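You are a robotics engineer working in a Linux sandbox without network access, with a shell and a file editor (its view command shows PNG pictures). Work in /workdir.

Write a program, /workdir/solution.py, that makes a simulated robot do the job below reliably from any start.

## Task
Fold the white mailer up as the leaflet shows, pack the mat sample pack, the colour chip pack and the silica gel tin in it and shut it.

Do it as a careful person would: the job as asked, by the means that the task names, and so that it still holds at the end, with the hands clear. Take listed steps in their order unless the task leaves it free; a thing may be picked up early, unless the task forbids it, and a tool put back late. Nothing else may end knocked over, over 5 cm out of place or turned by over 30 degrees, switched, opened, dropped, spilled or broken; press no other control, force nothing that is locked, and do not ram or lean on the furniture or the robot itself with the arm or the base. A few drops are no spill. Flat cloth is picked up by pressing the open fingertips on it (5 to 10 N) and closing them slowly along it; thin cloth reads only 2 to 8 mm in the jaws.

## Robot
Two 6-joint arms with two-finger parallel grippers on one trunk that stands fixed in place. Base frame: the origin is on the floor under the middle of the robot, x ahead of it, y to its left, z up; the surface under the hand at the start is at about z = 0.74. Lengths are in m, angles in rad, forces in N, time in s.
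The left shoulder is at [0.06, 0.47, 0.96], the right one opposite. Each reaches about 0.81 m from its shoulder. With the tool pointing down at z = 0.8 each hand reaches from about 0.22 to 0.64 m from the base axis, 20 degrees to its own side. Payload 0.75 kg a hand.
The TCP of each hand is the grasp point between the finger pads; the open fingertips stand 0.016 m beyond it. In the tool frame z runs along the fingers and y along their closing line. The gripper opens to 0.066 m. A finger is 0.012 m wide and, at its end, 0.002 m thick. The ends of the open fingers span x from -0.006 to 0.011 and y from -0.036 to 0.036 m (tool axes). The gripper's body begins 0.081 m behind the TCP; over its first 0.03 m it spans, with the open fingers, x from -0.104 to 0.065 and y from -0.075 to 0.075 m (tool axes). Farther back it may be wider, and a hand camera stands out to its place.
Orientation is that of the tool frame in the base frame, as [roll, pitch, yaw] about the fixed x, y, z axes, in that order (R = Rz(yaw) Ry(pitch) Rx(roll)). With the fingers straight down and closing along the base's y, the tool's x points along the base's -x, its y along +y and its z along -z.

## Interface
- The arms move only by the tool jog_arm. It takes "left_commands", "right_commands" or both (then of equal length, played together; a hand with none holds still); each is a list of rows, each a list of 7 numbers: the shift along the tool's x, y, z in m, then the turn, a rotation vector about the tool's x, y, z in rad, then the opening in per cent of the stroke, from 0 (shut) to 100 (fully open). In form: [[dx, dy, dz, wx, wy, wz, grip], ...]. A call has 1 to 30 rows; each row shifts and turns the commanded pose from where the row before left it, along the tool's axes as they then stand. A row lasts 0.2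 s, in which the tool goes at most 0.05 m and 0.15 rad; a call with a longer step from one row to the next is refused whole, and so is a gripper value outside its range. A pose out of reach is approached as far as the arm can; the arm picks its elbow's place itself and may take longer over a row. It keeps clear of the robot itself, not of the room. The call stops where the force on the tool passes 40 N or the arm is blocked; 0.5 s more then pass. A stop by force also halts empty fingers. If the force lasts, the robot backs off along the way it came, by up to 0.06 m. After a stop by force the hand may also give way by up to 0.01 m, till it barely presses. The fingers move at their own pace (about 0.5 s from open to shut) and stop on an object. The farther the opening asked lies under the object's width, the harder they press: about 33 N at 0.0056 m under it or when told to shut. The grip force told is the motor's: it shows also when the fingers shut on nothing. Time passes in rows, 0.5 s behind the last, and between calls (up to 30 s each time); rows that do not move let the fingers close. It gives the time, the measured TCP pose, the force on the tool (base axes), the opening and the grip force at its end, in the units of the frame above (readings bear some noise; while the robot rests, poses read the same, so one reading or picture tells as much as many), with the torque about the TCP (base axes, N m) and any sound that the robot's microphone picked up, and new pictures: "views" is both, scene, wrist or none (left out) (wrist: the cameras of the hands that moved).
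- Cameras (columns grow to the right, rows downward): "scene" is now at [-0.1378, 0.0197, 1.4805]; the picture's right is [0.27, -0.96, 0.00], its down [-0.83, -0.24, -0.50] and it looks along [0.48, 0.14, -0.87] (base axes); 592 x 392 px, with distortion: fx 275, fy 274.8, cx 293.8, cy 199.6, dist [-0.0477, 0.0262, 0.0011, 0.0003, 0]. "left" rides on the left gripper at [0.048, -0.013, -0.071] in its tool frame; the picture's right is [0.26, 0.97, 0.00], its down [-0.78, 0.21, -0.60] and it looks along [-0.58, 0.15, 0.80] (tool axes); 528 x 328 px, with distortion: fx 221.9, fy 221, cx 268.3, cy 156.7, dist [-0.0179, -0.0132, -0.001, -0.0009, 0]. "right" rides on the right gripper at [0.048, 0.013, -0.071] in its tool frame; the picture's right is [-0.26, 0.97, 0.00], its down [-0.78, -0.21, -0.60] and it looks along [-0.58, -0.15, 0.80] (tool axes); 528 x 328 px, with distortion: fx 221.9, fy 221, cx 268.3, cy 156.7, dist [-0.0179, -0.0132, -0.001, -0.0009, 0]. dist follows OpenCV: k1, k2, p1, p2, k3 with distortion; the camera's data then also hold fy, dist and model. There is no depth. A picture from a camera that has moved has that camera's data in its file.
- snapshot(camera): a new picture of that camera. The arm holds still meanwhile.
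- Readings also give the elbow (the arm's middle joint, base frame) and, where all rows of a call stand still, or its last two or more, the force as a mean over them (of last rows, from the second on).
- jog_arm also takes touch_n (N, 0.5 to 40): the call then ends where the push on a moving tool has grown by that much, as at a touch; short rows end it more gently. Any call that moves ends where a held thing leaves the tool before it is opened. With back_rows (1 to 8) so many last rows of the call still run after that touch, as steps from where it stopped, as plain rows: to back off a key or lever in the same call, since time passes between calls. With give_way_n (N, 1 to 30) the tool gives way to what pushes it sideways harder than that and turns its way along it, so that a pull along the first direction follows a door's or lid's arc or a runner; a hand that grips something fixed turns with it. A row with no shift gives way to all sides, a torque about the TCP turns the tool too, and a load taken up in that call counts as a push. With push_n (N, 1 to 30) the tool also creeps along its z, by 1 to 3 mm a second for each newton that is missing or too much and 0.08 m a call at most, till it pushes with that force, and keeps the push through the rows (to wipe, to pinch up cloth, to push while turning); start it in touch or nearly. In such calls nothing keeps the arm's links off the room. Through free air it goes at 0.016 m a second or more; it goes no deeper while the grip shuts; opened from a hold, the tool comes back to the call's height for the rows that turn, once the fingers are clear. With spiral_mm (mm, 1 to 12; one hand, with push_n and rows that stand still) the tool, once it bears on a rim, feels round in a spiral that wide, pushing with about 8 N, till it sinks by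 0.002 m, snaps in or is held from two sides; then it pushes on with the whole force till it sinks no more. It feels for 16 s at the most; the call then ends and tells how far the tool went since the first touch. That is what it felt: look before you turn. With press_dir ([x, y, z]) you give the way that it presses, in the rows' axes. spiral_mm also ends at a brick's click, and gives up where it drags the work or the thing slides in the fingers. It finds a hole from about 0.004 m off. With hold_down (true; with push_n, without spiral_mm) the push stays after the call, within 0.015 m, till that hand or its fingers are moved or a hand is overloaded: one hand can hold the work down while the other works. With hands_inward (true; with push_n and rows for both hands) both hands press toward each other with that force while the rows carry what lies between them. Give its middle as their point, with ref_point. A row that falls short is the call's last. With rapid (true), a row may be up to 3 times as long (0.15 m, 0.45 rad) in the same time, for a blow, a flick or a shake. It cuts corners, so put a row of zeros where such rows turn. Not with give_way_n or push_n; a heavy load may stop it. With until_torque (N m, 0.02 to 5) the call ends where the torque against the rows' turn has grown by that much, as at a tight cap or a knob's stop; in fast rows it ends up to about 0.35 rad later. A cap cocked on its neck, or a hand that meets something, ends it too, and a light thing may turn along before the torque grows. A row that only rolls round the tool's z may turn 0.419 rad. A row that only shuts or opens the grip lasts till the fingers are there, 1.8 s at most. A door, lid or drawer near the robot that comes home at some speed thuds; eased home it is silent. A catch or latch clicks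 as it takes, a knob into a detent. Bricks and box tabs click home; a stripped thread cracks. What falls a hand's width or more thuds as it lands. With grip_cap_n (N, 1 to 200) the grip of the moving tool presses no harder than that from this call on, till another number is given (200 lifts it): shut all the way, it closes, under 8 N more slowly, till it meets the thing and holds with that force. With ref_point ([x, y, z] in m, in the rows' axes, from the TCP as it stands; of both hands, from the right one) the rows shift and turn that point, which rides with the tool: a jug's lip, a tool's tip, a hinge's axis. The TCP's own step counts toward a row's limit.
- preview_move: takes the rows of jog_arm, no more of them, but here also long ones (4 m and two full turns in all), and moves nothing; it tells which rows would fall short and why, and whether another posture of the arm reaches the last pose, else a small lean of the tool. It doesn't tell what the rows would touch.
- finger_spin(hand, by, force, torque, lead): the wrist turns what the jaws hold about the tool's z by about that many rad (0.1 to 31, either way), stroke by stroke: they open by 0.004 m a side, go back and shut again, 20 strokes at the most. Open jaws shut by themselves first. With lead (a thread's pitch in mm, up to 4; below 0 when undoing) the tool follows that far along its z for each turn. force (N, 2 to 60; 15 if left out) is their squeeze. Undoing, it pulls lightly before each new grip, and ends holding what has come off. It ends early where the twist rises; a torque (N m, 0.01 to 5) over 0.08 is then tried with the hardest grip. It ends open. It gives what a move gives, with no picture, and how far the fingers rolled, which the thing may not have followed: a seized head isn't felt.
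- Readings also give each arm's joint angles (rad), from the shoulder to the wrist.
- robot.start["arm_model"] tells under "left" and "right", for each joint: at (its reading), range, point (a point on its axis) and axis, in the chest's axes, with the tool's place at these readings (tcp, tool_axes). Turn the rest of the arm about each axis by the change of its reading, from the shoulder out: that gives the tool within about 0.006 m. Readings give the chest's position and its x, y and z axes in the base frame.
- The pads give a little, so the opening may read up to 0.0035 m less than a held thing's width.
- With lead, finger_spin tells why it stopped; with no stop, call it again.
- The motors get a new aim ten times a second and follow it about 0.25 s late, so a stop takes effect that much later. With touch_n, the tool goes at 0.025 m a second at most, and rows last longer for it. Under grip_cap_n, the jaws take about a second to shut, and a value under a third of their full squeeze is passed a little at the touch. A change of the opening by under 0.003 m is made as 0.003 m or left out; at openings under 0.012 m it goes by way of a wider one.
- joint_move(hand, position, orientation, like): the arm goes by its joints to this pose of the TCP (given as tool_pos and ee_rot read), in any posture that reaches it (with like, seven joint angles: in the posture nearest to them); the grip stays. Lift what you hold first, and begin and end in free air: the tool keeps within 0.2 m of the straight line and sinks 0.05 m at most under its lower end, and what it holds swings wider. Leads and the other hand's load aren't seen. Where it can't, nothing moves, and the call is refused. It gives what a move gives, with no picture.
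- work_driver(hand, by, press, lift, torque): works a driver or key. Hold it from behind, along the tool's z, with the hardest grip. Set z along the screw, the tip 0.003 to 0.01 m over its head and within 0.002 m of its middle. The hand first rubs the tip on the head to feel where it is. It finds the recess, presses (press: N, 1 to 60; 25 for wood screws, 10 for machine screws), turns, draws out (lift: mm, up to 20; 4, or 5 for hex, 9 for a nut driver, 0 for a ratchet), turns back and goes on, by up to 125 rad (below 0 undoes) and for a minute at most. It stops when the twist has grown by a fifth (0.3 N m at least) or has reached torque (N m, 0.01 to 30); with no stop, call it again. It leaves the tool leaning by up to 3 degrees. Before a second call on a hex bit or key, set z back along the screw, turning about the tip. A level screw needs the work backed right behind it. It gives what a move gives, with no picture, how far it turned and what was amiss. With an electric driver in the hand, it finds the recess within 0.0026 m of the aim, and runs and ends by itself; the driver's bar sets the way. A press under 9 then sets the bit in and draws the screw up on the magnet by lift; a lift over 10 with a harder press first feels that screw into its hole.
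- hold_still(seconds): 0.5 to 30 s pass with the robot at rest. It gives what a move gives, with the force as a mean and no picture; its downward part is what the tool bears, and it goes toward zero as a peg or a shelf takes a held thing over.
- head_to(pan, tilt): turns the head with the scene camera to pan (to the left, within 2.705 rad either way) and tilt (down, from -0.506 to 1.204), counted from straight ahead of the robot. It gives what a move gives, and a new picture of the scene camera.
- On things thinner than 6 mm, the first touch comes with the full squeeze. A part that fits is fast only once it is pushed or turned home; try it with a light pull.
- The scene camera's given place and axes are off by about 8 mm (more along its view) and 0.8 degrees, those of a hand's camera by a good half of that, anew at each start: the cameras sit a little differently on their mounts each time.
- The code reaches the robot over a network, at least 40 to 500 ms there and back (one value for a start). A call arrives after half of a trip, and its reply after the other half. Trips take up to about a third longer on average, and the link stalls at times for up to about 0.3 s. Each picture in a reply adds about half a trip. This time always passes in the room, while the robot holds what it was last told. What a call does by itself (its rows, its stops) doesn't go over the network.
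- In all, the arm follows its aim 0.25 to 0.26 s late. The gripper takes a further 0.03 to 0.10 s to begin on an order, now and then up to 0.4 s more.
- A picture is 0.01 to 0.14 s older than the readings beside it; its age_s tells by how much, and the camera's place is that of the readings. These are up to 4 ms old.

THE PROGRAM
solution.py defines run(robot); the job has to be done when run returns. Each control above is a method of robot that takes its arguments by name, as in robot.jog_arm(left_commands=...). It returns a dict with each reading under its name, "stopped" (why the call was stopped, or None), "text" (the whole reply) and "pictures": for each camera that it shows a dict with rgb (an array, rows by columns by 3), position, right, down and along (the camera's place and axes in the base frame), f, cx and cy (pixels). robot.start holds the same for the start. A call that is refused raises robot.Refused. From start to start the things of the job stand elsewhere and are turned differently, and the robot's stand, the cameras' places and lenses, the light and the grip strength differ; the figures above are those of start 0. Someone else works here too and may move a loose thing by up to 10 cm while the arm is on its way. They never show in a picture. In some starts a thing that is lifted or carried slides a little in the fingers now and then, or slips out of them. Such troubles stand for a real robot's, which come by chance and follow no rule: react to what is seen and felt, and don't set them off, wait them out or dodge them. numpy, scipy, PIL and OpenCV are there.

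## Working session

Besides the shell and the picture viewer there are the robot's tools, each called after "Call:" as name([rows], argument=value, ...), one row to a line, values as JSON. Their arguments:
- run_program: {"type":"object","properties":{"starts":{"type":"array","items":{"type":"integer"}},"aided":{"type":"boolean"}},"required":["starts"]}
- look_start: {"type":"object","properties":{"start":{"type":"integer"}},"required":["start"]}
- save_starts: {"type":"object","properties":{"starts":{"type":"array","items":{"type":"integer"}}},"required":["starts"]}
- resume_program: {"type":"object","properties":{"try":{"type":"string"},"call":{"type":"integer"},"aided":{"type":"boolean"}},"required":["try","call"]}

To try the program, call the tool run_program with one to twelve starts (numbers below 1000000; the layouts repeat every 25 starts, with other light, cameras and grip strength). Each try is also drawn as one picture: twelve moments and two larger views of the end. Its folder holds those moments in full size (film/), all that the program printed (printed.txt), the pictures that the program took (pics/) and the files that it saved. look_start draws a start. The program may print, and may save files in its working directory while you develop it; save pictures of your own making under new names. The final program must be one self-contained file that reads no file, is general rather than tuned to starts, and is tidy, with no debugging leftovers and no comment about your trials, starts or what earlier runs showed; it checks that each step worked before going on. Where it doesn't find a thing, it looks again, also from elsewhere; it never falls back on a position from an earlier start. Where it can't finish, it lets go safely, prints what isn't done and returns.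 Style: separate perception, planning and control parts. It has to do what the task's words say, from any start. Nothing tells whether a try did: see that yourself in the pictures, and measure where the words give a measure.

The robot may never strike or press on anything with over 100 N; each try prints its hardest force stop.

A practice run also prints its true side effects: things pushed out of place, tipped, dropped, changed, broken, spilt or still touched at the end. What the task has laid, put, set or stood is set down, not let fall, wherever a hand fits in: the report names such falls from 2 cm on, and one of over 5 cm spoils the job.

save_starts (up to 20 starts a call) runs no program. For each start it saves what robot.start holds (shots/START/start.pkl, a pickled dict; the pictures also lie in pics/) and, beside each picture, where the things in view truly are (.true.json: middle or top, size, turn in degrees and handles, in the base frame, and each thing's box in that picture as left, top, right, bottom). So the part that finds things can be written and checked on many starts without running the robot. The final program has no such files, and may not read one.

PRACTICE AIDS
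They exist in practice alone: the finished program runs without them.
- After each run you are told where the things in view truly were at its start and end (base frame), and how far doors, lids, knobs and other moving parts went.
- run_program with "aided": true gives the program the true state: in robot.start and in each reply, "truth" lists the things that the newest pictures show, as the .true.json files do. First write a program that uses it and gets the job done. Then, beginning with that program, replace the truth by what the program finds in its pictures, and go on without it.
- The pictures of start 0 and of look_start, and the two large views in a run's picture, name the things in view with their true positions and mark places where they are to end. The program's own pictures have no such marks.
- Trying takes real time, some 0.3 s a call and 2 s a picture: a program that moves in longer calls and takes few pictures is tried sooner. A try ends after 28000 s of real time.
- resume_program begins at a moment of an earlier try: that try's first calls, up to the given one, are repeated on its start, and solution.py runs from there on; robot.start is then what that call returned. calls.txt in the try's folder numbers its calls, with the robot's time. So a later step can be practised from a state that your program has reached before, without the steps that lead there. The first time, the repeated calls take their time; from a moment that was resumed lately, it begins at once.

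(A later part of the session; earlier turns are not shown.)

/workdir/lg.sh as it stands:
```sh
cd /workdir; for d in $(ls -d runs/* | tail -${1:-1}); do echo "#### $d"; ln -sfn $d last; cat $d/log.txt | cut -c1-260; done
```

Call:
run_program(starts=[2,12,3], aided=true)

```text
start 2: the program ran to its end; ended at 277 s after 181 calls; force stops 0; side effects: none; picture: runs/072_start2/film.png
truly, at the start (base frame, m): white mailer middle [0.324, -0.12, 0.741], turned -132.0 degrees; mat sample pack middle [0.402, -0.416, 0.748], turned 45.0 degrees; white mailer inside top [0.327, -0.123, 0.743], turned -132.0 degrees; colour chip pack middle [0.425, 0.288, 0.748], turned -54.0 degrees; silica gel tin middle [0.511, 0.147, 0.748], turned -39.0 degrees; white mailer left front ear middle [0.341, 0.022, 0.741], turned to -0.0 degrees (shut 90.0, open 0.0); white mailer left wall top middle [0.432, 0.002, 0.741], turned to 0.0 degrees (shut 90.0, open 0.0); white mailer left outer wall middle [0.41, -0.023, 0.741], turned to -0.0 degrees (shut 90.0, open 0.0); white mailer left inner wall middle [0.454, 0.027, 0.741], turned to 0.0 degrees (shut 90.0, open 0.0); white mailer front wall middle [0.262, -0.065, 0.741], turned to 0.0 degrees (shut 90.0, open 0.0); white mailer left back ear middle [0.463, -0.086, 0.741], turned to 0.0 degrees (shut 90.0, open 0.0); white mailer back wall middle [0.386, -0.175, 0.741], turned to -0.0 degrees (shut 90.0, open 0.0); white mailer right outer wall middle [0.238, -0.216, 0.741], turned to -0.0 degrees (shut 90.0, open 0.0); white mailer right back ear middle [0.307, -0.262, 0.741], turned to 0.0 degrees (shut 90.0, open 0.0); white mailer right wall top middle [0.216, -0.242, 0.741], turned to 0.0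 degrees (shut 90.0, open 0.0); white mailer right front ear middle [0.185, -0.154, 0.741], turned to -0.0 degrees (shut 90.0, open 0.0)
truly, at the end (base frame, m): white mailer middle [0.377, -0.036, 0.742], turned -90.0 degrees; mat sample pack middle [0.402, -0.416, 0.748], turned 45.0 degrees; white mailer inside top [0.381, -0.036, 0.743], turned -90.0 degrees; colour chip pack middle [0.34, 0.368, 0.748], turned -4.0 degrees; silica gel tin middle [0.493, 0.365, 0.748], turned -3.0 degrees; white mailer left front ear middle [0.296, 0.082, 0.742], turned to 0.1 degrees (shut 90.0, open 0.0); white mailer right front ear middle [0.294, -0.154, 0.742], turned to -0.0 degrees (shut 90.0, open 0.0); white mailer front wall middle [0.294, -0.036, 0.742], turned to -0.1 degrees (shut 90.0, open 0.0); white mailer left outer wall middle [0.377, 0.093, 0.742], turned to 0.4 degrees (shut 90.0, open 0.0); white mailer right outer wall middle [0.376, -0.165, 0.742], turned to 0.1 degrees (shut 90.0, open 0.0); white mailer left wall top middle [0.378, 0.127, 0.742], turned to -0.4 degrees (shut 90.0, open 0.0); white mailer right wall top middle [0.375, -0.199, 0.742], turned to -0.0 degrees (shut 90.0, open 0.0); white mailer left inner wall middle [0.378, 0.16, 0.742], turned to -0.3 degrees (shut 90.0, open 0.0); white mailer right inner wall middle [0.375, -0.232, 0.742], turned to -0.1 degrees (shut 90.0, open 0.0); white mailer left back ear middle [0.459, 0.081, 0.741], turned to 0.0 degrees (shut 90.0, open 0.0); white mailer right back ear middle [0.457, -0.155, 0.742], turned to 0.0 degrees (shut 90.0, open 0.0)
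truly, parts that move: white mailer left front ear turns from 90 (shut) to 0 (open) degrees: -0 at the start, -0 to 0.2 on the way, 0.1 at the end; white mailer left wall top turns from 90 (shut) to 0 (open) degrees: 0 at the start, -0.4 to 0.1 on the way, -0.4 at the end; white mailer left outer wall turns from 90 (shut) to 0 (open) degrees: -0 at the start, -0 to 0.5 on the way, 0.4 at the end; white mailer left inner wall turns from 90 (shut) to 0 (open) degrees: 0 at the start, -0.3 to 0 on the way, -0.3 at the end; white mailer front wall turns from 90 (shut) to 0 (open) degrees: 0 at the start, -0.1 to 0.3 on the way, -0.1 at the end; white mailer left back ear turns from 90 (shut) to 0 (open) degrees: 0 at the start, 0 to 1.1 on the way, 0 at the end; white mailer back wall turns from 90 (shut) to 0 (open) degrees: -0 at the start, -0.1 to 0.1 on the way, 0 at the end; white mailer right outer wall turns from 90 (shut) to 0 (open) degrees: -0 at the start, -0 to 0.1 on the way, 0.1 at the end

start 12: the program ran to its end; ended at 168 s after 103 calls; force stops 0; side effects: none; picture: runs/072_start12/film.png
truly, at the start (base frame, m): white mailer middle [0.364, -0.024, 0.741], turned -20.0 degrees; mat sample pack middle [0.386, -0.34, 0.748], turned -8.0 degrees; white mailer inside top [0.365, -0.021, 0.743], turned -20.0 degrees; colour chip pack middle [0.227, 0.161, 0.748], turned 173.0 degrees; silica gel tin middle [0.252, 0.241, 0.748], turned -155.0 degrees; white mailer left lid wing middle [0.317, 0.168, 0.741], turned to 0.0 degrees (shut 90.0, open 0.0); white mailer left back ear middle [0.28, 0.093, 0.741], turned to 0.0 degrees (shut 90.0, open 0.0); white mailer lid middle [0.42, 0.13, 0.741], turned to -0.0 degrees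 (shut 90.0, open 0.0); white mailer back wall middle [0.392, 0.054, 0.741], turned to -0.0 degrees (shut 90.0, open 0.0); white mailer left front ear middle [0.225, -0.061, 0.741], turned to -0.0 degrees (shut 90.0, open 0.0); white mailer front wall middle [0.335, -0.102, 0.741], turned to 0.0 degrees (shut 90.0, open 0.0); white mailer tuck flap middle [0.446, 0.203, 0.741], turned to -0.0 degrees (shut 90.0, open 0.0); white mailer left outer wall middle [0.242, 0.02, 0.741], turned to -0.0 degrees (shut 90.0, open 0.0); white mailer left wall top middle [0.21, 0.031, 0.741], turned to 0.0 degrees (shut 90.0, open 0.0); white mailer left inner wall middle [0.179, 0.042, 0.741], turned to 0.0 degrees (shut 90.0, open 0.0); white mailer right front ear middle [0.447, -0.141, 0.741], turned to -0.0 degrees (shut 90.0, open 0.0)
truly, at the end (base frame, m): white mailer middle [0.364, -0.024, 0.741], turned -20.0 degrees; mat sample pack middle [0.386, -0.34, 0.748], turned -8.0 degrees; white mailer inside top [0.365, -0.021, 0.743], turned -20.0 degrees; colour chip pack middle [0.227, 0.161, 0.748], turned 173.0 degrees; silica gel tin middle [0.252, 0.241, 0.748], turned -155.0 degrees; white mailer left wall top middle [0.21, 0.031, 0.741], turned to 0.0 degrees (shut 90.0, open 0.0); white mailer left front ear middle [0.225, -0.061, 0.741], turned to -0.0 degrees (shut 90.0, open 0.0); white mailer left inner wall middle [0.179, 0.042, 0.741], turned to 0.0 degrees (shut 90.0, open 0.0); white mailer left back ear middle [0.28, 0.093, 0.741], turned to 0.0 degrees (shut 90.0, open 0.0); white mailer left outer wall middle [0.242, 0.02, 0.741], turned to -0.0 degrees (shut 90.0, open 0.0); white mailer front wall middle [0.335, -0.102, 0.741], turned to 0.0 degrees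 (shut 90.0, open 0.0); white mailer left lid wing middle [0.317, 0.168, 0.741], turned to 0.0 degrees (shut 90.0, open 0.0); white mailer back wall middle [0.392, 0.054, 0.741], turned to -0.0 degrees (shut 90.0, open 0.0); white mailer right front ear middle [0.447, -0.141, 0.741], turned to -0.0 degrees (shut 90.0, open 0.0); white mailer lid middle [0.42, 0.13, 0.741], turned to -0.0 degrees (shut 90.0, open 0.0); white mailer right outer wall middle [0.485, -0.068, 0.741], turned to -0.0 degrees (shut 90.0, open 0.0)
truly, parts that move: white mailer left lid wing turns from 90 (shut) to 0 (open) degrees: 0 at the start, 0 to 0 on the way, 0 at the end; white mailer left back ear turns from 90 (shut) to 0 (open) degrees: 0 at the start, 0 to 0 on the way, 0 at the end; white mailer lid turns from 90 (shut) to 0 (open) degrees: -0 at the start, -0 to -0 on the way, -0 at the end; white mailer back wall turns from 90 (shut) to 0 (open) degrees: -0 at the start, -0 to -0 on the way, -0 at the end; white mailer left front ear turns from 90 (shut) to 0 (open) degrees: -0 at the start, -0 to -0 on the way, -0 at the end; white mailer front wall turns from 90 (shut) to 0 (open) degrees: 0 at the start, 0 to 0 on the way, 0 at the end; white mailer tuck flap turns from 90 (shut) to 0 (open) degrees: -0 at the start, -0 to -0 on the way, -0 at the end; white mailer left outer wall turns from 90 (shut) to 0 (open) degrees: -0 at the start, -0 to -0 on the way, -0 at the end
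Could not find the colour chip pack: the colour chip pack is not to be seen.
Could not find the colour chip pack: the colour chip pack is not to be seen.
Could not find the colour chip pack: the colour chip pack is not to be seen.

start 3: the program ran to its end; ended at 140 s after 101 calls; force stops 0; side effects: none; picture: runs/072_start3/film.png
truly, at the start (base frame, m): white mailer middle [0.395, 0.149, 0.741], turned 96.0 degrees; mat sample pack middle [0.427, -0.337, 0.748], turned 158.0 degrees; white mailer inside top [0.391, 0.149, 0.743], turned 96.0 degrees; colour chip pack middle [0.317, 0.409, 0.748], turned -133.0 degrees; silica gel tin middle [0.507, 0.401, 0.748], turned 135.0 degrees; white mailer left back ear middle [0.326, 0.023, 0.741], turned to 0.0 degrees (shut 90.0, open 0.0); white mailer left outer wall middle [0.408, 0.021, 0.741], turned to -0.0 degrees (shut 90.0, open 0.0); white mailer left wall top middle [0.412, -0.013, 0.741], turned to 0.0 degrees (shut 90.0, open 0.0); white mailer left inner wall middle [0.415, -0.046, 0.741], turned to 0.0 degrees (shut 90.0, open 0.0); white mailer left lid wing middle [0.243, 0.023, 0.741], turned to 0.0 degrees (shut 90.0, open 0.0); white mailer back wall middle [0.312, 0.141, 0.741], turned to -0.0 degrees (shut 90.0, open 0.0); white mailer left front ear middle [0.488, 0.04, 0.741], turned to -0.0 degrees (shut 90.0, open 0.0); white mailer lid middle [0.231, 0.132, 0.741], turned to -0.0 degrees (shut 90.0, open 0.0); white mailer front wall middle [0.477, 0.158, 0.741], turned to 0.0 degrees (shut 90.0, open 0.0); white mailer right inner wall middle [0.375, 0.344, 0.741], turned to 0.0 degrees (shut 90.0, open 0.0); white mailer right wall top middle [0.378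, 0.311, 0.741], turned to 0.0 degrees (shut 90.0, open 0.0)
truly, at the end (base frame, m): white mailer middle [0.395, 0.149, 0.741], turned 96.0 degrees; mat sample pack middle [0.427, -0.337, 0.748], turned 158.0 degrees; white mailer inside top [0.391, 0.149, 0.743], turned 96.0 degrees; colour chip pack middle [0.25, 0.413, 0.748], turned -142.0 degrees; silica gel tin middle [0.507, 0.401, 0.748], turned 135.0 degrees; white mailer lid middle [0.231, 0.132, 0.741], turned to -0.0 degrees (shut 90.0, open 0.0); white mailer right lid wing middle [0.22, 0.241, 0.741], turned to 0.0 degrees (shut 90.0, open 0.0); white mailer back wall middle [0.312, 0.141, 0.741], turned to -0.0 degrees (shut 90.0, open 0.0); white mailer right back ear middle [0.302, 0.258, 0.741], turned to 0.0 degrees (shut 90.0, open 0.0); white mailer tuck flap middle [0.154, 0.124, 0.741], turned to -0.0 degrees (shut 90.0, open 0.0); white mailer left lid wing middle [0.243, 0.023, 0.741], turned to 0.0 degrees (shut 90.0, open 0.0); white mailer right outer wall middle [0.382, 0.278, 0.741], turned to -0.0 degrees (shut 90.0, open 0.0); white mailer left back ear middle [0.326, 0.023, 0.741], turned to 0.0 degrees (shut 90.0, open 0.0); white mailer right wall top middle [0.378, 0.311, 0.741], turned to 0.0 degrees (shut 90.0, open 0.0); white mailer right inner wall middle [0.375, 0.344, 0.741], turned to 0.0 degrees (shut 90.0, open 0.0); white mailer left outer wall middle [0.408, 0.021, 0.741], turned to -0.0 degrees (shut 90.0, open 0.0)
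truly, parts that move: white mailer left back ear turns from 90 (shut) to 0 (open) degrees: 0 at the start, 0 to 0 on the way, 0 at the end; white mailer left outer wall turns from 90 (shut) to 0 (open) degrees: -0 at the start, -0 to -0 on the way, -0 at the end; white mailer left wall top turns from 90 (shut) to 0 (open) degrees: 0 at the start, 0 to 0 on the way, 0 at the end; white mailer left inner wall turns from 90 (shut) to 0 (open) degrees: 0 at the start, 0 to 0 on the way, 0 at the end; white mailer left lid wing turns from 90 (shut) to 0 (open) degrees: 0 at the start, 0 to 0 on the way, 0 at the end; white mailer back wall turns from 90 (shut) to 0 (open) degrees: -0 at the start, -0 to -0 on the way, -0 at the end; white mailer left front ear turns from 90 (shut) to 0 (open) degrees: -0 at the start, -0 to -0 on the way, -0 at the end; white mailer lid turns from 90 (shut) to 0 (open) degrees: -0 at the start, -0 to -0 on the way, -0 at the end
Could not find the colour chip pack: the colour chip pack is not to be seen.
Could not find the colour chip pack: the colour chip pack is not to be seen.
Could not find the colour chip pack: the colour chip pack is not to be seen.
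```

```bash
cd /workdir; sh lg.sh 3
```

```text
#### runs/072_start12
0 calibrate arms 27s: foot [642. 646. 646.] ['m', 's'] [6] [364,-24,-20,t0]  | d(5,3,1) 
   TROUBLE 37 the colour chip pack is not to be seen seek_pack:1721 l e[0 -1 0] F[2 0 1] o65.9 r e[0 0 0] F[1 2 1] o65.9 [364,-24,-20,t0] 
18 find colour chip pack 20s: true[227 161 748 173   0]
   TROUBLE 66 the colour chip pack is not to be seen seek_pack:1721 l e[0 0 0] F[3 -1 1] o65.9 r e[1 1 0] F[3 1 1] o65.9 [364,-24,-20,t0] 
45 find colour chip pack 20s: true[227 161 748 173   0]
   TROUBLE 95 the colour chip pack is not to be seen seek_pack:1721 l e[0 -1 0] F[2 1 1] o65.9 r e[0 0 1] F[2 1 2] o65.9 [364,-24,-20,t0] 
74 find colour chip pack 20s: true[227 161 748 173   0]
stop before find the colour chip pack 103
calls 103 time 87 cpu 25
#### runs/072_start2
0 calibrate arms 28s: foot [670.  646.  627.3] ['m', 'c', 's'] [6] [324,-120,-132,t0]  | d(-1,4,0) 
20 set colour chip pack aside 9s: true[340 368 748  -4   0] d(-6,-7,3)
37 set silica gel tin aside 9s: true[493 365 748  -3   0] d(-5,-4,2)
51 slide mailer (0) 40s:  [374,-37,-95,t0]  | d(-3,5,2)  523/1164 507/1166 429/1165
93 slide mailer (0) 33s:  [373,-35,-90,t0]  | d(-4,4,2)  495/1176 475/1178 472/1179
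135 calibrate arms at bench 34s: foot [670.  666.  627.3] ['m', 'c', 's'] [6, 10] [373,-35,-90,t0]  | d(-1,7,-1) 
161 slide mailer (0) 16s:  [377,-36,-90,t0]  | d(-1,7,-1)  937/1148
stop before slide the mailer (0) 181
calls 181 time 170 cpu 55
#### runs/072_start3
0 calibrate arms 27s: foot [702.  714.  728.7] ['m', 'c', 's'] [6] [395,149,96,t0]  | d(5,12,0) 
20 set colour chip pack aside 5s: true[ 250  413  748 -142    0]
   TROUBLE 49 the colour chip pack is not to be seen seek_pack:1721 l e[-1 0 0] F[-2 -1 2] o65.8 r e[0 -1 1] F[1 -2 1] o66.1 [395,149,96,t0] 
28 find colour chip pack 16s: true[ 250  413  748 -142    0]
   TROUBLE 73 the colour chip pack is not to be seen seek_pack:1721 l e[-1 0 0] F[0 -2 1] o65.8 r e[0 -1 1] F[1 -3 1] o66.1 [395,149,96,t0] 
53 find colour chip pack 15s: true[ 250  413  748 -142    0]
   TROUBLE 97 the colour chip pack is not to be seen seek_pack:1721 l e[-1 0 0] F[-1 -2 1] o65.8 r e[0 -1 1] F[0 -3 1] o66.1 [395,149,96,t0] 
77 find colour chip pack 15s: true[ 250  413  748 -142    0]
stop before find the colour chip pack 101
calls 101 time 78 cpu 24
```

```bash
cd /workdir && ls && wc -l src/*.py dev.py exp.py && cat src/a_geometry.py
```

```text
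dev.py
dr.sh
dry.py
exp.py
exp2.py
exp_main.py
hand.py
last
layouts.pkl
lg.sh
lib.py
mk.sh
mont.py
old
pics
runs
search.py
shots
solution.py
src
start0
stiff2.pkl
t.py
t1.py
v
   303 src/a_geometry.py
   528 src/b_perception.py
   211 src/c_control.py
   479 src/d_planning.py
   764 src/e_job.py
    92 dev.py
     1 exp.py
  2378 total
"""Fold a roll-end mailer from its flat blank, pack three things in it and shut it.

Parts: geometry (arms and mailer), perception, control, planning and the job itself.
Lengths are in metres and angles in radians, except in the mailer's own frame, where
places are given in millimetres and folds in degrees.
"""
import copy
from collections import Counter
from contextlib import suppress
from functools import partial
from itertools import product

import cv2
import numpy as np
from scipy import fft
from scipy.ndimage import gaussian_filter, map_coordinates, median_filter
from scipy.optimize import least_squares
from scipy.spatial.transform import Rotation

# ======================================================================================
# Geometry
# ======================================================================================

MM = 0.001
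TABLE = 0.74
UP = np.array([0.0, 0.0, 1.0])
SIDE = {'left': 1.0, 'right': -1.0}
OTHER = {'left': 'right', 'right': 'left'}


class Trouble(Exception):
    """A step cannot be done as planned."""


def rot_x(angle):
    c, s = np.cos(angle), np.sin(angle)
    return np.array([[1, 0, 0], [0, c, -s], [0, s, c]])


def rot_y(angle):
    c, s = np.cos(angle), np.sin(angle)
    return np.array([[c, 0, s], [0, 1, 0], [-s, 0, c]])


def rot_z(angle):
    c, s = np.cos(angle), np.sin(angle)
    return np.array([[c, -s, 0], [s, c, 0], [0, 0, 1]])


def turn(vector):
    """The rotation matrix of a rotation vector."""
    return cv2.Rodrigues(np.array(vector, float))[0]


def turn_of(matrix):
    return Rotation.from_matrix(matrix).as_rotvec()


def unit(vectors):
    vectors = np.asarray(vectors, float)
    return vectors / np.maximum(np.linalg.norm(vectors, axis=-1, keepdims=True), 1e-12)


def wrap(angle):
    return (angle + np.pi) % (2 * np.pi) - np.pi


def spaced(start, end, step):
    """Even values from start (left out) to end, at most one step apart."""
    return np.linspace(start, end, max(1, int(np.ceil(abs(end - start) / step))) + 1)[1:]


# ------------------------------------------------------------------------------ the arms

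Q_MIN = np.array([-3.0, -1.78, 0.1, -2.95, -1.75, -2.95])
Q_MAX = np.array([3.0, 1.18, 3.05, 2.95, 2.12, 2.95])
UPPER_ARM, FOREARM, HAND = np.array([0.05955, 0.0, 0.3]), 0.3, 0.1998
FLANGE = np.array([[0, 0, 1.0], [0, 1.0, 0], [-1.0, 0, 0]])
TIP = np.array([3.7, 0.0, 15.5]) * MM        # middle between the fingers' ends, from the TCP
STROKE = 66 * MM


def shoulder(hand):
    return np.array([0.06, 0.47 * SIDE[hand], 0.96])


def linkage(hand, q):
    """TCP, tool axes, and each joint's axis with a point on it."""
    mirror, base = -SIDE[hand], shoulder(hand)
    waist = rot_z(mirror * q[0])
    upper = waist @ rot_y(q[1])
    elbow = base + upper @ UPPER_ARM
    fore = upper @ rot_y(q[2] - np.pi / 2)
    wrist = elbow + fore[:, 0] * FOREARM
    rolled = fore @ rot_x(mirror * q[3])
    bent = rolled @ rot_y(q[4])
    axes = np.array([mirror * UP, waist[:, 1], waist[:, 1], mirror * fore[:, 0], rolled[:, 1],
                     mirror * bent[:, 0]])
    return (wrist + bent[:, 0] * HAND, bent @ rot_x(mirror * q[5]) @ FLANGE, axes,
            np.array([base, base, elbow, wrist, wrist, wrist]))


def forward(hand, q):
    return linkage(hand, q)[:2]


def inverse(hand, tcp, axes, bend=1):
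    """Joint angles for a tool pose, or None beyond the reach; bend is the sign of the wrist's bend."""
    mirror = -SIDE[hand]
    wrist = tcp - axes[:, 2] * HAND - shoulder(hand)
    out, far, upper = np.hypot(*wrist[:2]), np.linalg.norm(wrist), np.linalg.norm(UPPER_ARM)
    cosine = (upper ** 2 + far ** 2 - FOREARM ** 2) / (2 * upper * far)
    if abs(cosine) >= 1:
        return None
    rise = np.arctan2(wrist[2], out) + np.arccos(cosine)
    q1 = mirror * np.arctan2(wrist[1], wrist[0])
    q2 = np.arctan2(UPPER_ARM[2], UPPER_ARM[0]) - rise
    q3 = np.pi / 2 - q2 - np.arctan2(wrist[2] - upper * np.sin(rise), out - upper * np.cos(rise))
    rest = (rot_z(mirror * q1) @ rot_y(q2 + q3 - np.pi / 2)).T @ axes @ FLANGE.T
    return np.array([q1, q2, q3, mirror * np.arctan2(bend * rest[1, 0], -bend * rest[2, 0]),
                     bend * np.arccos(np.clip(rest[0, 0], -1, 1)),
                     mirror * np.arctan2(bend * rest[0, 1], bend * rest[0, 2])])


def posture(hand, tip, axes, bend=1):
    """Joint angles for a pose of the fingertips, within range and with the wrist not straight, or None."""
    q = inverse(hand, tip - axes @ TIP, axes, bend)
    return q if q is not None and np.all(q > Q_MIN) and np.all(q < Q_MAX) and abs(q[4]) > 0.13 else None


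def pointing(azimuth, elevation, roll=0.0):
    """Tool axes, from degrees. Without roll the fingers close level and the camera hangs below."""
    azimuth, elevation, roll = np.radians([azimuth, elevation, roll])
    return rot_z(azimuth) @ rot_y(elevation) @ rot_x(roll) @ FLANGE


def bearing(hand, point):
    """Azimuth in degrees from a hand's shoulder to a point."""
    way = np.asarray(point)[:2] - shoulder(hand)[:2]
    return np.degrees(np.arctan2(way[1], way[0]))


def finger_corners(opening, side, length=35.0):
    """Corners of one finger in the tool frame: four at its end, then four farther back."""
    part = length / 35.0
    rings = ((0.0, (-1.1, 8.6), (0.0, 0.94)),
             (length, (-1.1 - 12.0 * part, 8.6 + 7.3 * part), (3.0 * part, 0.94 + 14.6 * part)))
    return np.array([[x * MM, side * (opening / 2 + y * MM), TIP[2] - back * MM]
                     for back, xs, ys in rings for x in xs for y in ys])


def hand_boxes(hand, opening):
    """Lowest and highest corners of boxes round a hand, in its tool's axes and from its fingertips."""
    half, eye = opening / 2 / MM, -13 * SIDE[hand]
    return np.array([[(-14, -half - 14, -12), (16, half + 14, 16)], [(-29, -half - 27, -81), (25, half + 27, -12)],
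                     [(-30, -76, -104), (24, 76, -76)], [(24, eye - 14, -102), (65, eye + 14, -72)],
                     [(-112, -24, -135), (10, 24, -83)], [(-32, -32, -220), (32, 32, -132)]]) * MM - TIP


def box_points(low, high, step):
    """Points all through a box, its corners among them."""
    return np.stack(np.meshgrid(*[np.r_[a, spaced(a, b, step)] for a, b in zip(low, high)]), -1).reshape(-1, len(low))


# ---------------------------------------------------------------------------- the mailer
# Its frame: X along the base's long side, Y toward the lid, Z up from the table.

CARD = 3.0


class Panel:
    """A rigid piece of the blank: its outline when flat, and the crease that it hangs on."""

    def __init__(self, parent, crease, outward, outline):
        self.parent = parent
        self.outward = np.array([*outward, 0.0])
        self.pivot = self.outward * crease + UP * CARD / 2
        self.axis = np.cross(self.outward, UP)
        outline = np.array(outline, float)
        area = np.sum(outline[:, 0] * np.roll(outline[:, 1], -1) - outline[:, 1] * np.roll(outline[:, 0], -1))
        self.outline = outline if area > 0 else outline[::-1]
        sides = unit(np.roll(self.outline, -1, 0) - self.outline)
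        self.inward = np.c_[-sides[:, 1], sides[:, 0]]
        grid = box_points(outline.min(0), outline.max(0), 14)
        grid = np.vstack([outline, grid[self.depth(grid) > -2]])
        self.points = np.c_[grid, np.full(len(grid), CARD / 2)]

    def depth(self, places):
        """How far places lie within the outline; below zero they lie outside."""
        return np.min(places @ self.inward.T - np.sum(self.outline * self.inward, 1), -1)


def cut_blank():
    """The panels by name, parents first. A name ends in + or - for the side of X."""
    def both_sides(half):
        return half + [(-x, y) for x, y in reversed(half)]

    def band(x0, x1, y0, y1):
        return [(x0, -y0), (x1, -y1), (x1, y1), (x0, y0)]

    panels = {
        'base': Panel(None, 0, (0, 1), both_sides([(98, -52.5), (98, 52.5)])),
        'front': Panel('base', 52.5, (0, -1), both_sides([(94.5, -52.5), (94.5, -112.7)])),
        'back': Panel('base', 52.5, (0, 1), both_sides([(94.5, 52.5), (94.5, 113.5)])),
        'lid': Panel('back', 113.5, (0, 1), both_sides([(87.3, 113.5), (87.3, 214.8)])),
        'tuck': Panel('lid', 214.8, (0, 1), both_sides([(82.4, 214.8), (82.4, 246), (79.5, 257),
                                                        (71.4, 265), (60.4, 268)])),
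    }
    ear = [(94.7, 54.5), (140, 55.5), (142.7, 58), (142.7, 95.7), (117.5, 110), (94.7, 111.3)]
    wing = [(87.3, 115.5), (100, 118.5), (112, 127.5), (125, 141), (138.5, 158.5), (138, 189.5), (87.3, 207.3)]
    for mark, s in (('+', 1), ('-', -1)):
        for name, parent, crease, outline in (
                ('front ear', 'front', 94.7, [(x, -y) for x, y in ear]),
                ('back ear', 'back', 94.7, ear),
                ('wing', 'lid', 87.3, wing),
                ('outer', 'base', 98.2, band(98.2, 159.4, 53.8, 53.8)),
                ('top', 'outer' + mark, 159.4, band(159.4, 166.2, 49.7, 49.5)),
                ('inner', 'top' + mark, 166.2, band(166.2, 224.7, 49.5, 47))):
            panels[name + mark] = Panel(parent, crease, (s, 0), [(s * x, y) for x, y in outline])
    return panels


PANELS = cut_blank()


class Mailer:
    """Where the mailer stands and how far each crease is folded."""

    def __init__(self, x, y, yaw, folds=None):
        self.x, self.y, self.yaw = x, y, yaw
        self.folds = {name: 0.0 for name in PANELS if name != 'base'} | (folds or {})
        self.origin, self.axes = np.array([x, y, TABLE]), rot_z(yaw)
        self._frames = {'base': (self.origin, self.axes)}

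    def folded(self, folds):
        return Mailer(self.x, self.y, self.yaw, self.folds | folds)

    def placed(self, x, y, yaw):
        return Mailer(x, y, yaw, self.folds)

    def frame(self, name):
        """Origin and axes of the flat blank's frame as this panel carries it."""
        if name not in self._frames:
            panel = PANELS[name]
            origin, axes = self.frame(panel.parent)
            swing = turn(panel.axis * np.radians(self.folds[name]))
            self._frames[name] = origin + axes @ (panel.pivot - swing @ panel.pivot) * MM, axes @ swing
        return self._frames[name]

    def frames(self):
        """The origins and axes of all panels."""
        return tuple(map(np.array, zip(*map(self.frame, PANELS))))

    def at(self, places, name='base'):
        """Robot coordinates of places given on a panel of the flat blank."""
        origin, axes = self.frame(name)
        return origin + np.asarray(places, float) @ axes.T * MM

    def local(self, points, name='base'):
        origin, axes = self.frame(name)
        return (np.asarray(points) - origin) @ axes / MM

    def face(self, name, height=CARD):
        outline = PANELS[name].outline
        return self.at(np.c_[outline, np.full(len(outline), height)], name)

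    def cloud(self):
        return np.vstack([self.at(panel.points, name) for name, panel in PANELS.items()])

    def away_from(self, other):
        """How far it stands from another's place, and by how many degrees it is turned against it."""
        return np.linalg.norm(self.origin - other.origin), abs(np.degrees(wrap(self.yaw - other.yaw)))

    def tool(self, azimuth, elevation, roll=0.0):
        """Tool axes with the azimuth counted from the mailer's X."""
        return self.axes @ pointing(azimuth, elevation, roll)


# ------------------------------------------------------------------------ the things to pack

MAT, CHIPS, TIN = 'mat sample pack', 'colour chip pack', 'silica gel tin'
PACK_SIZES = {MAT: (130, 55, 16), CHIPS: (100, 50, 16), TIN: (65, 40, 16)}


class Pack:
    """A box-shaped thing that lies flat, its underside at the height floor, its length along yaw."""

    def __init__(self, name, x, y, yaw, floor=TABLE):
        self.name, self.x, self.y, self.yaw, self.floor = name, x, y, yaw, floor
        self.size = np.array(PACK_SIZES[name]) * MM
        self.origin, self.axes = np.array([x, y, floor]), rot_z(yaw)

    def placed(self, x, y, yaw):
        return Pack(self.name, x, y, yaw, self.floor)

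    def cloud(self, step=1.0):
        half = self.size * [0.5, 0.5, 0]
        return self.origin + box_points(-half, self.size - half, step) @ self.axes.T

    def gap(self, points):
        """How far the nearest of some points is from it, seen from above."""
        beyond = np.abs((points - self.origin) @ self.axes[:, :2]) - self.size[:2] / 2
        return np.linalg.norm(np.maximum(beyond, 0), axis=1).min()
```

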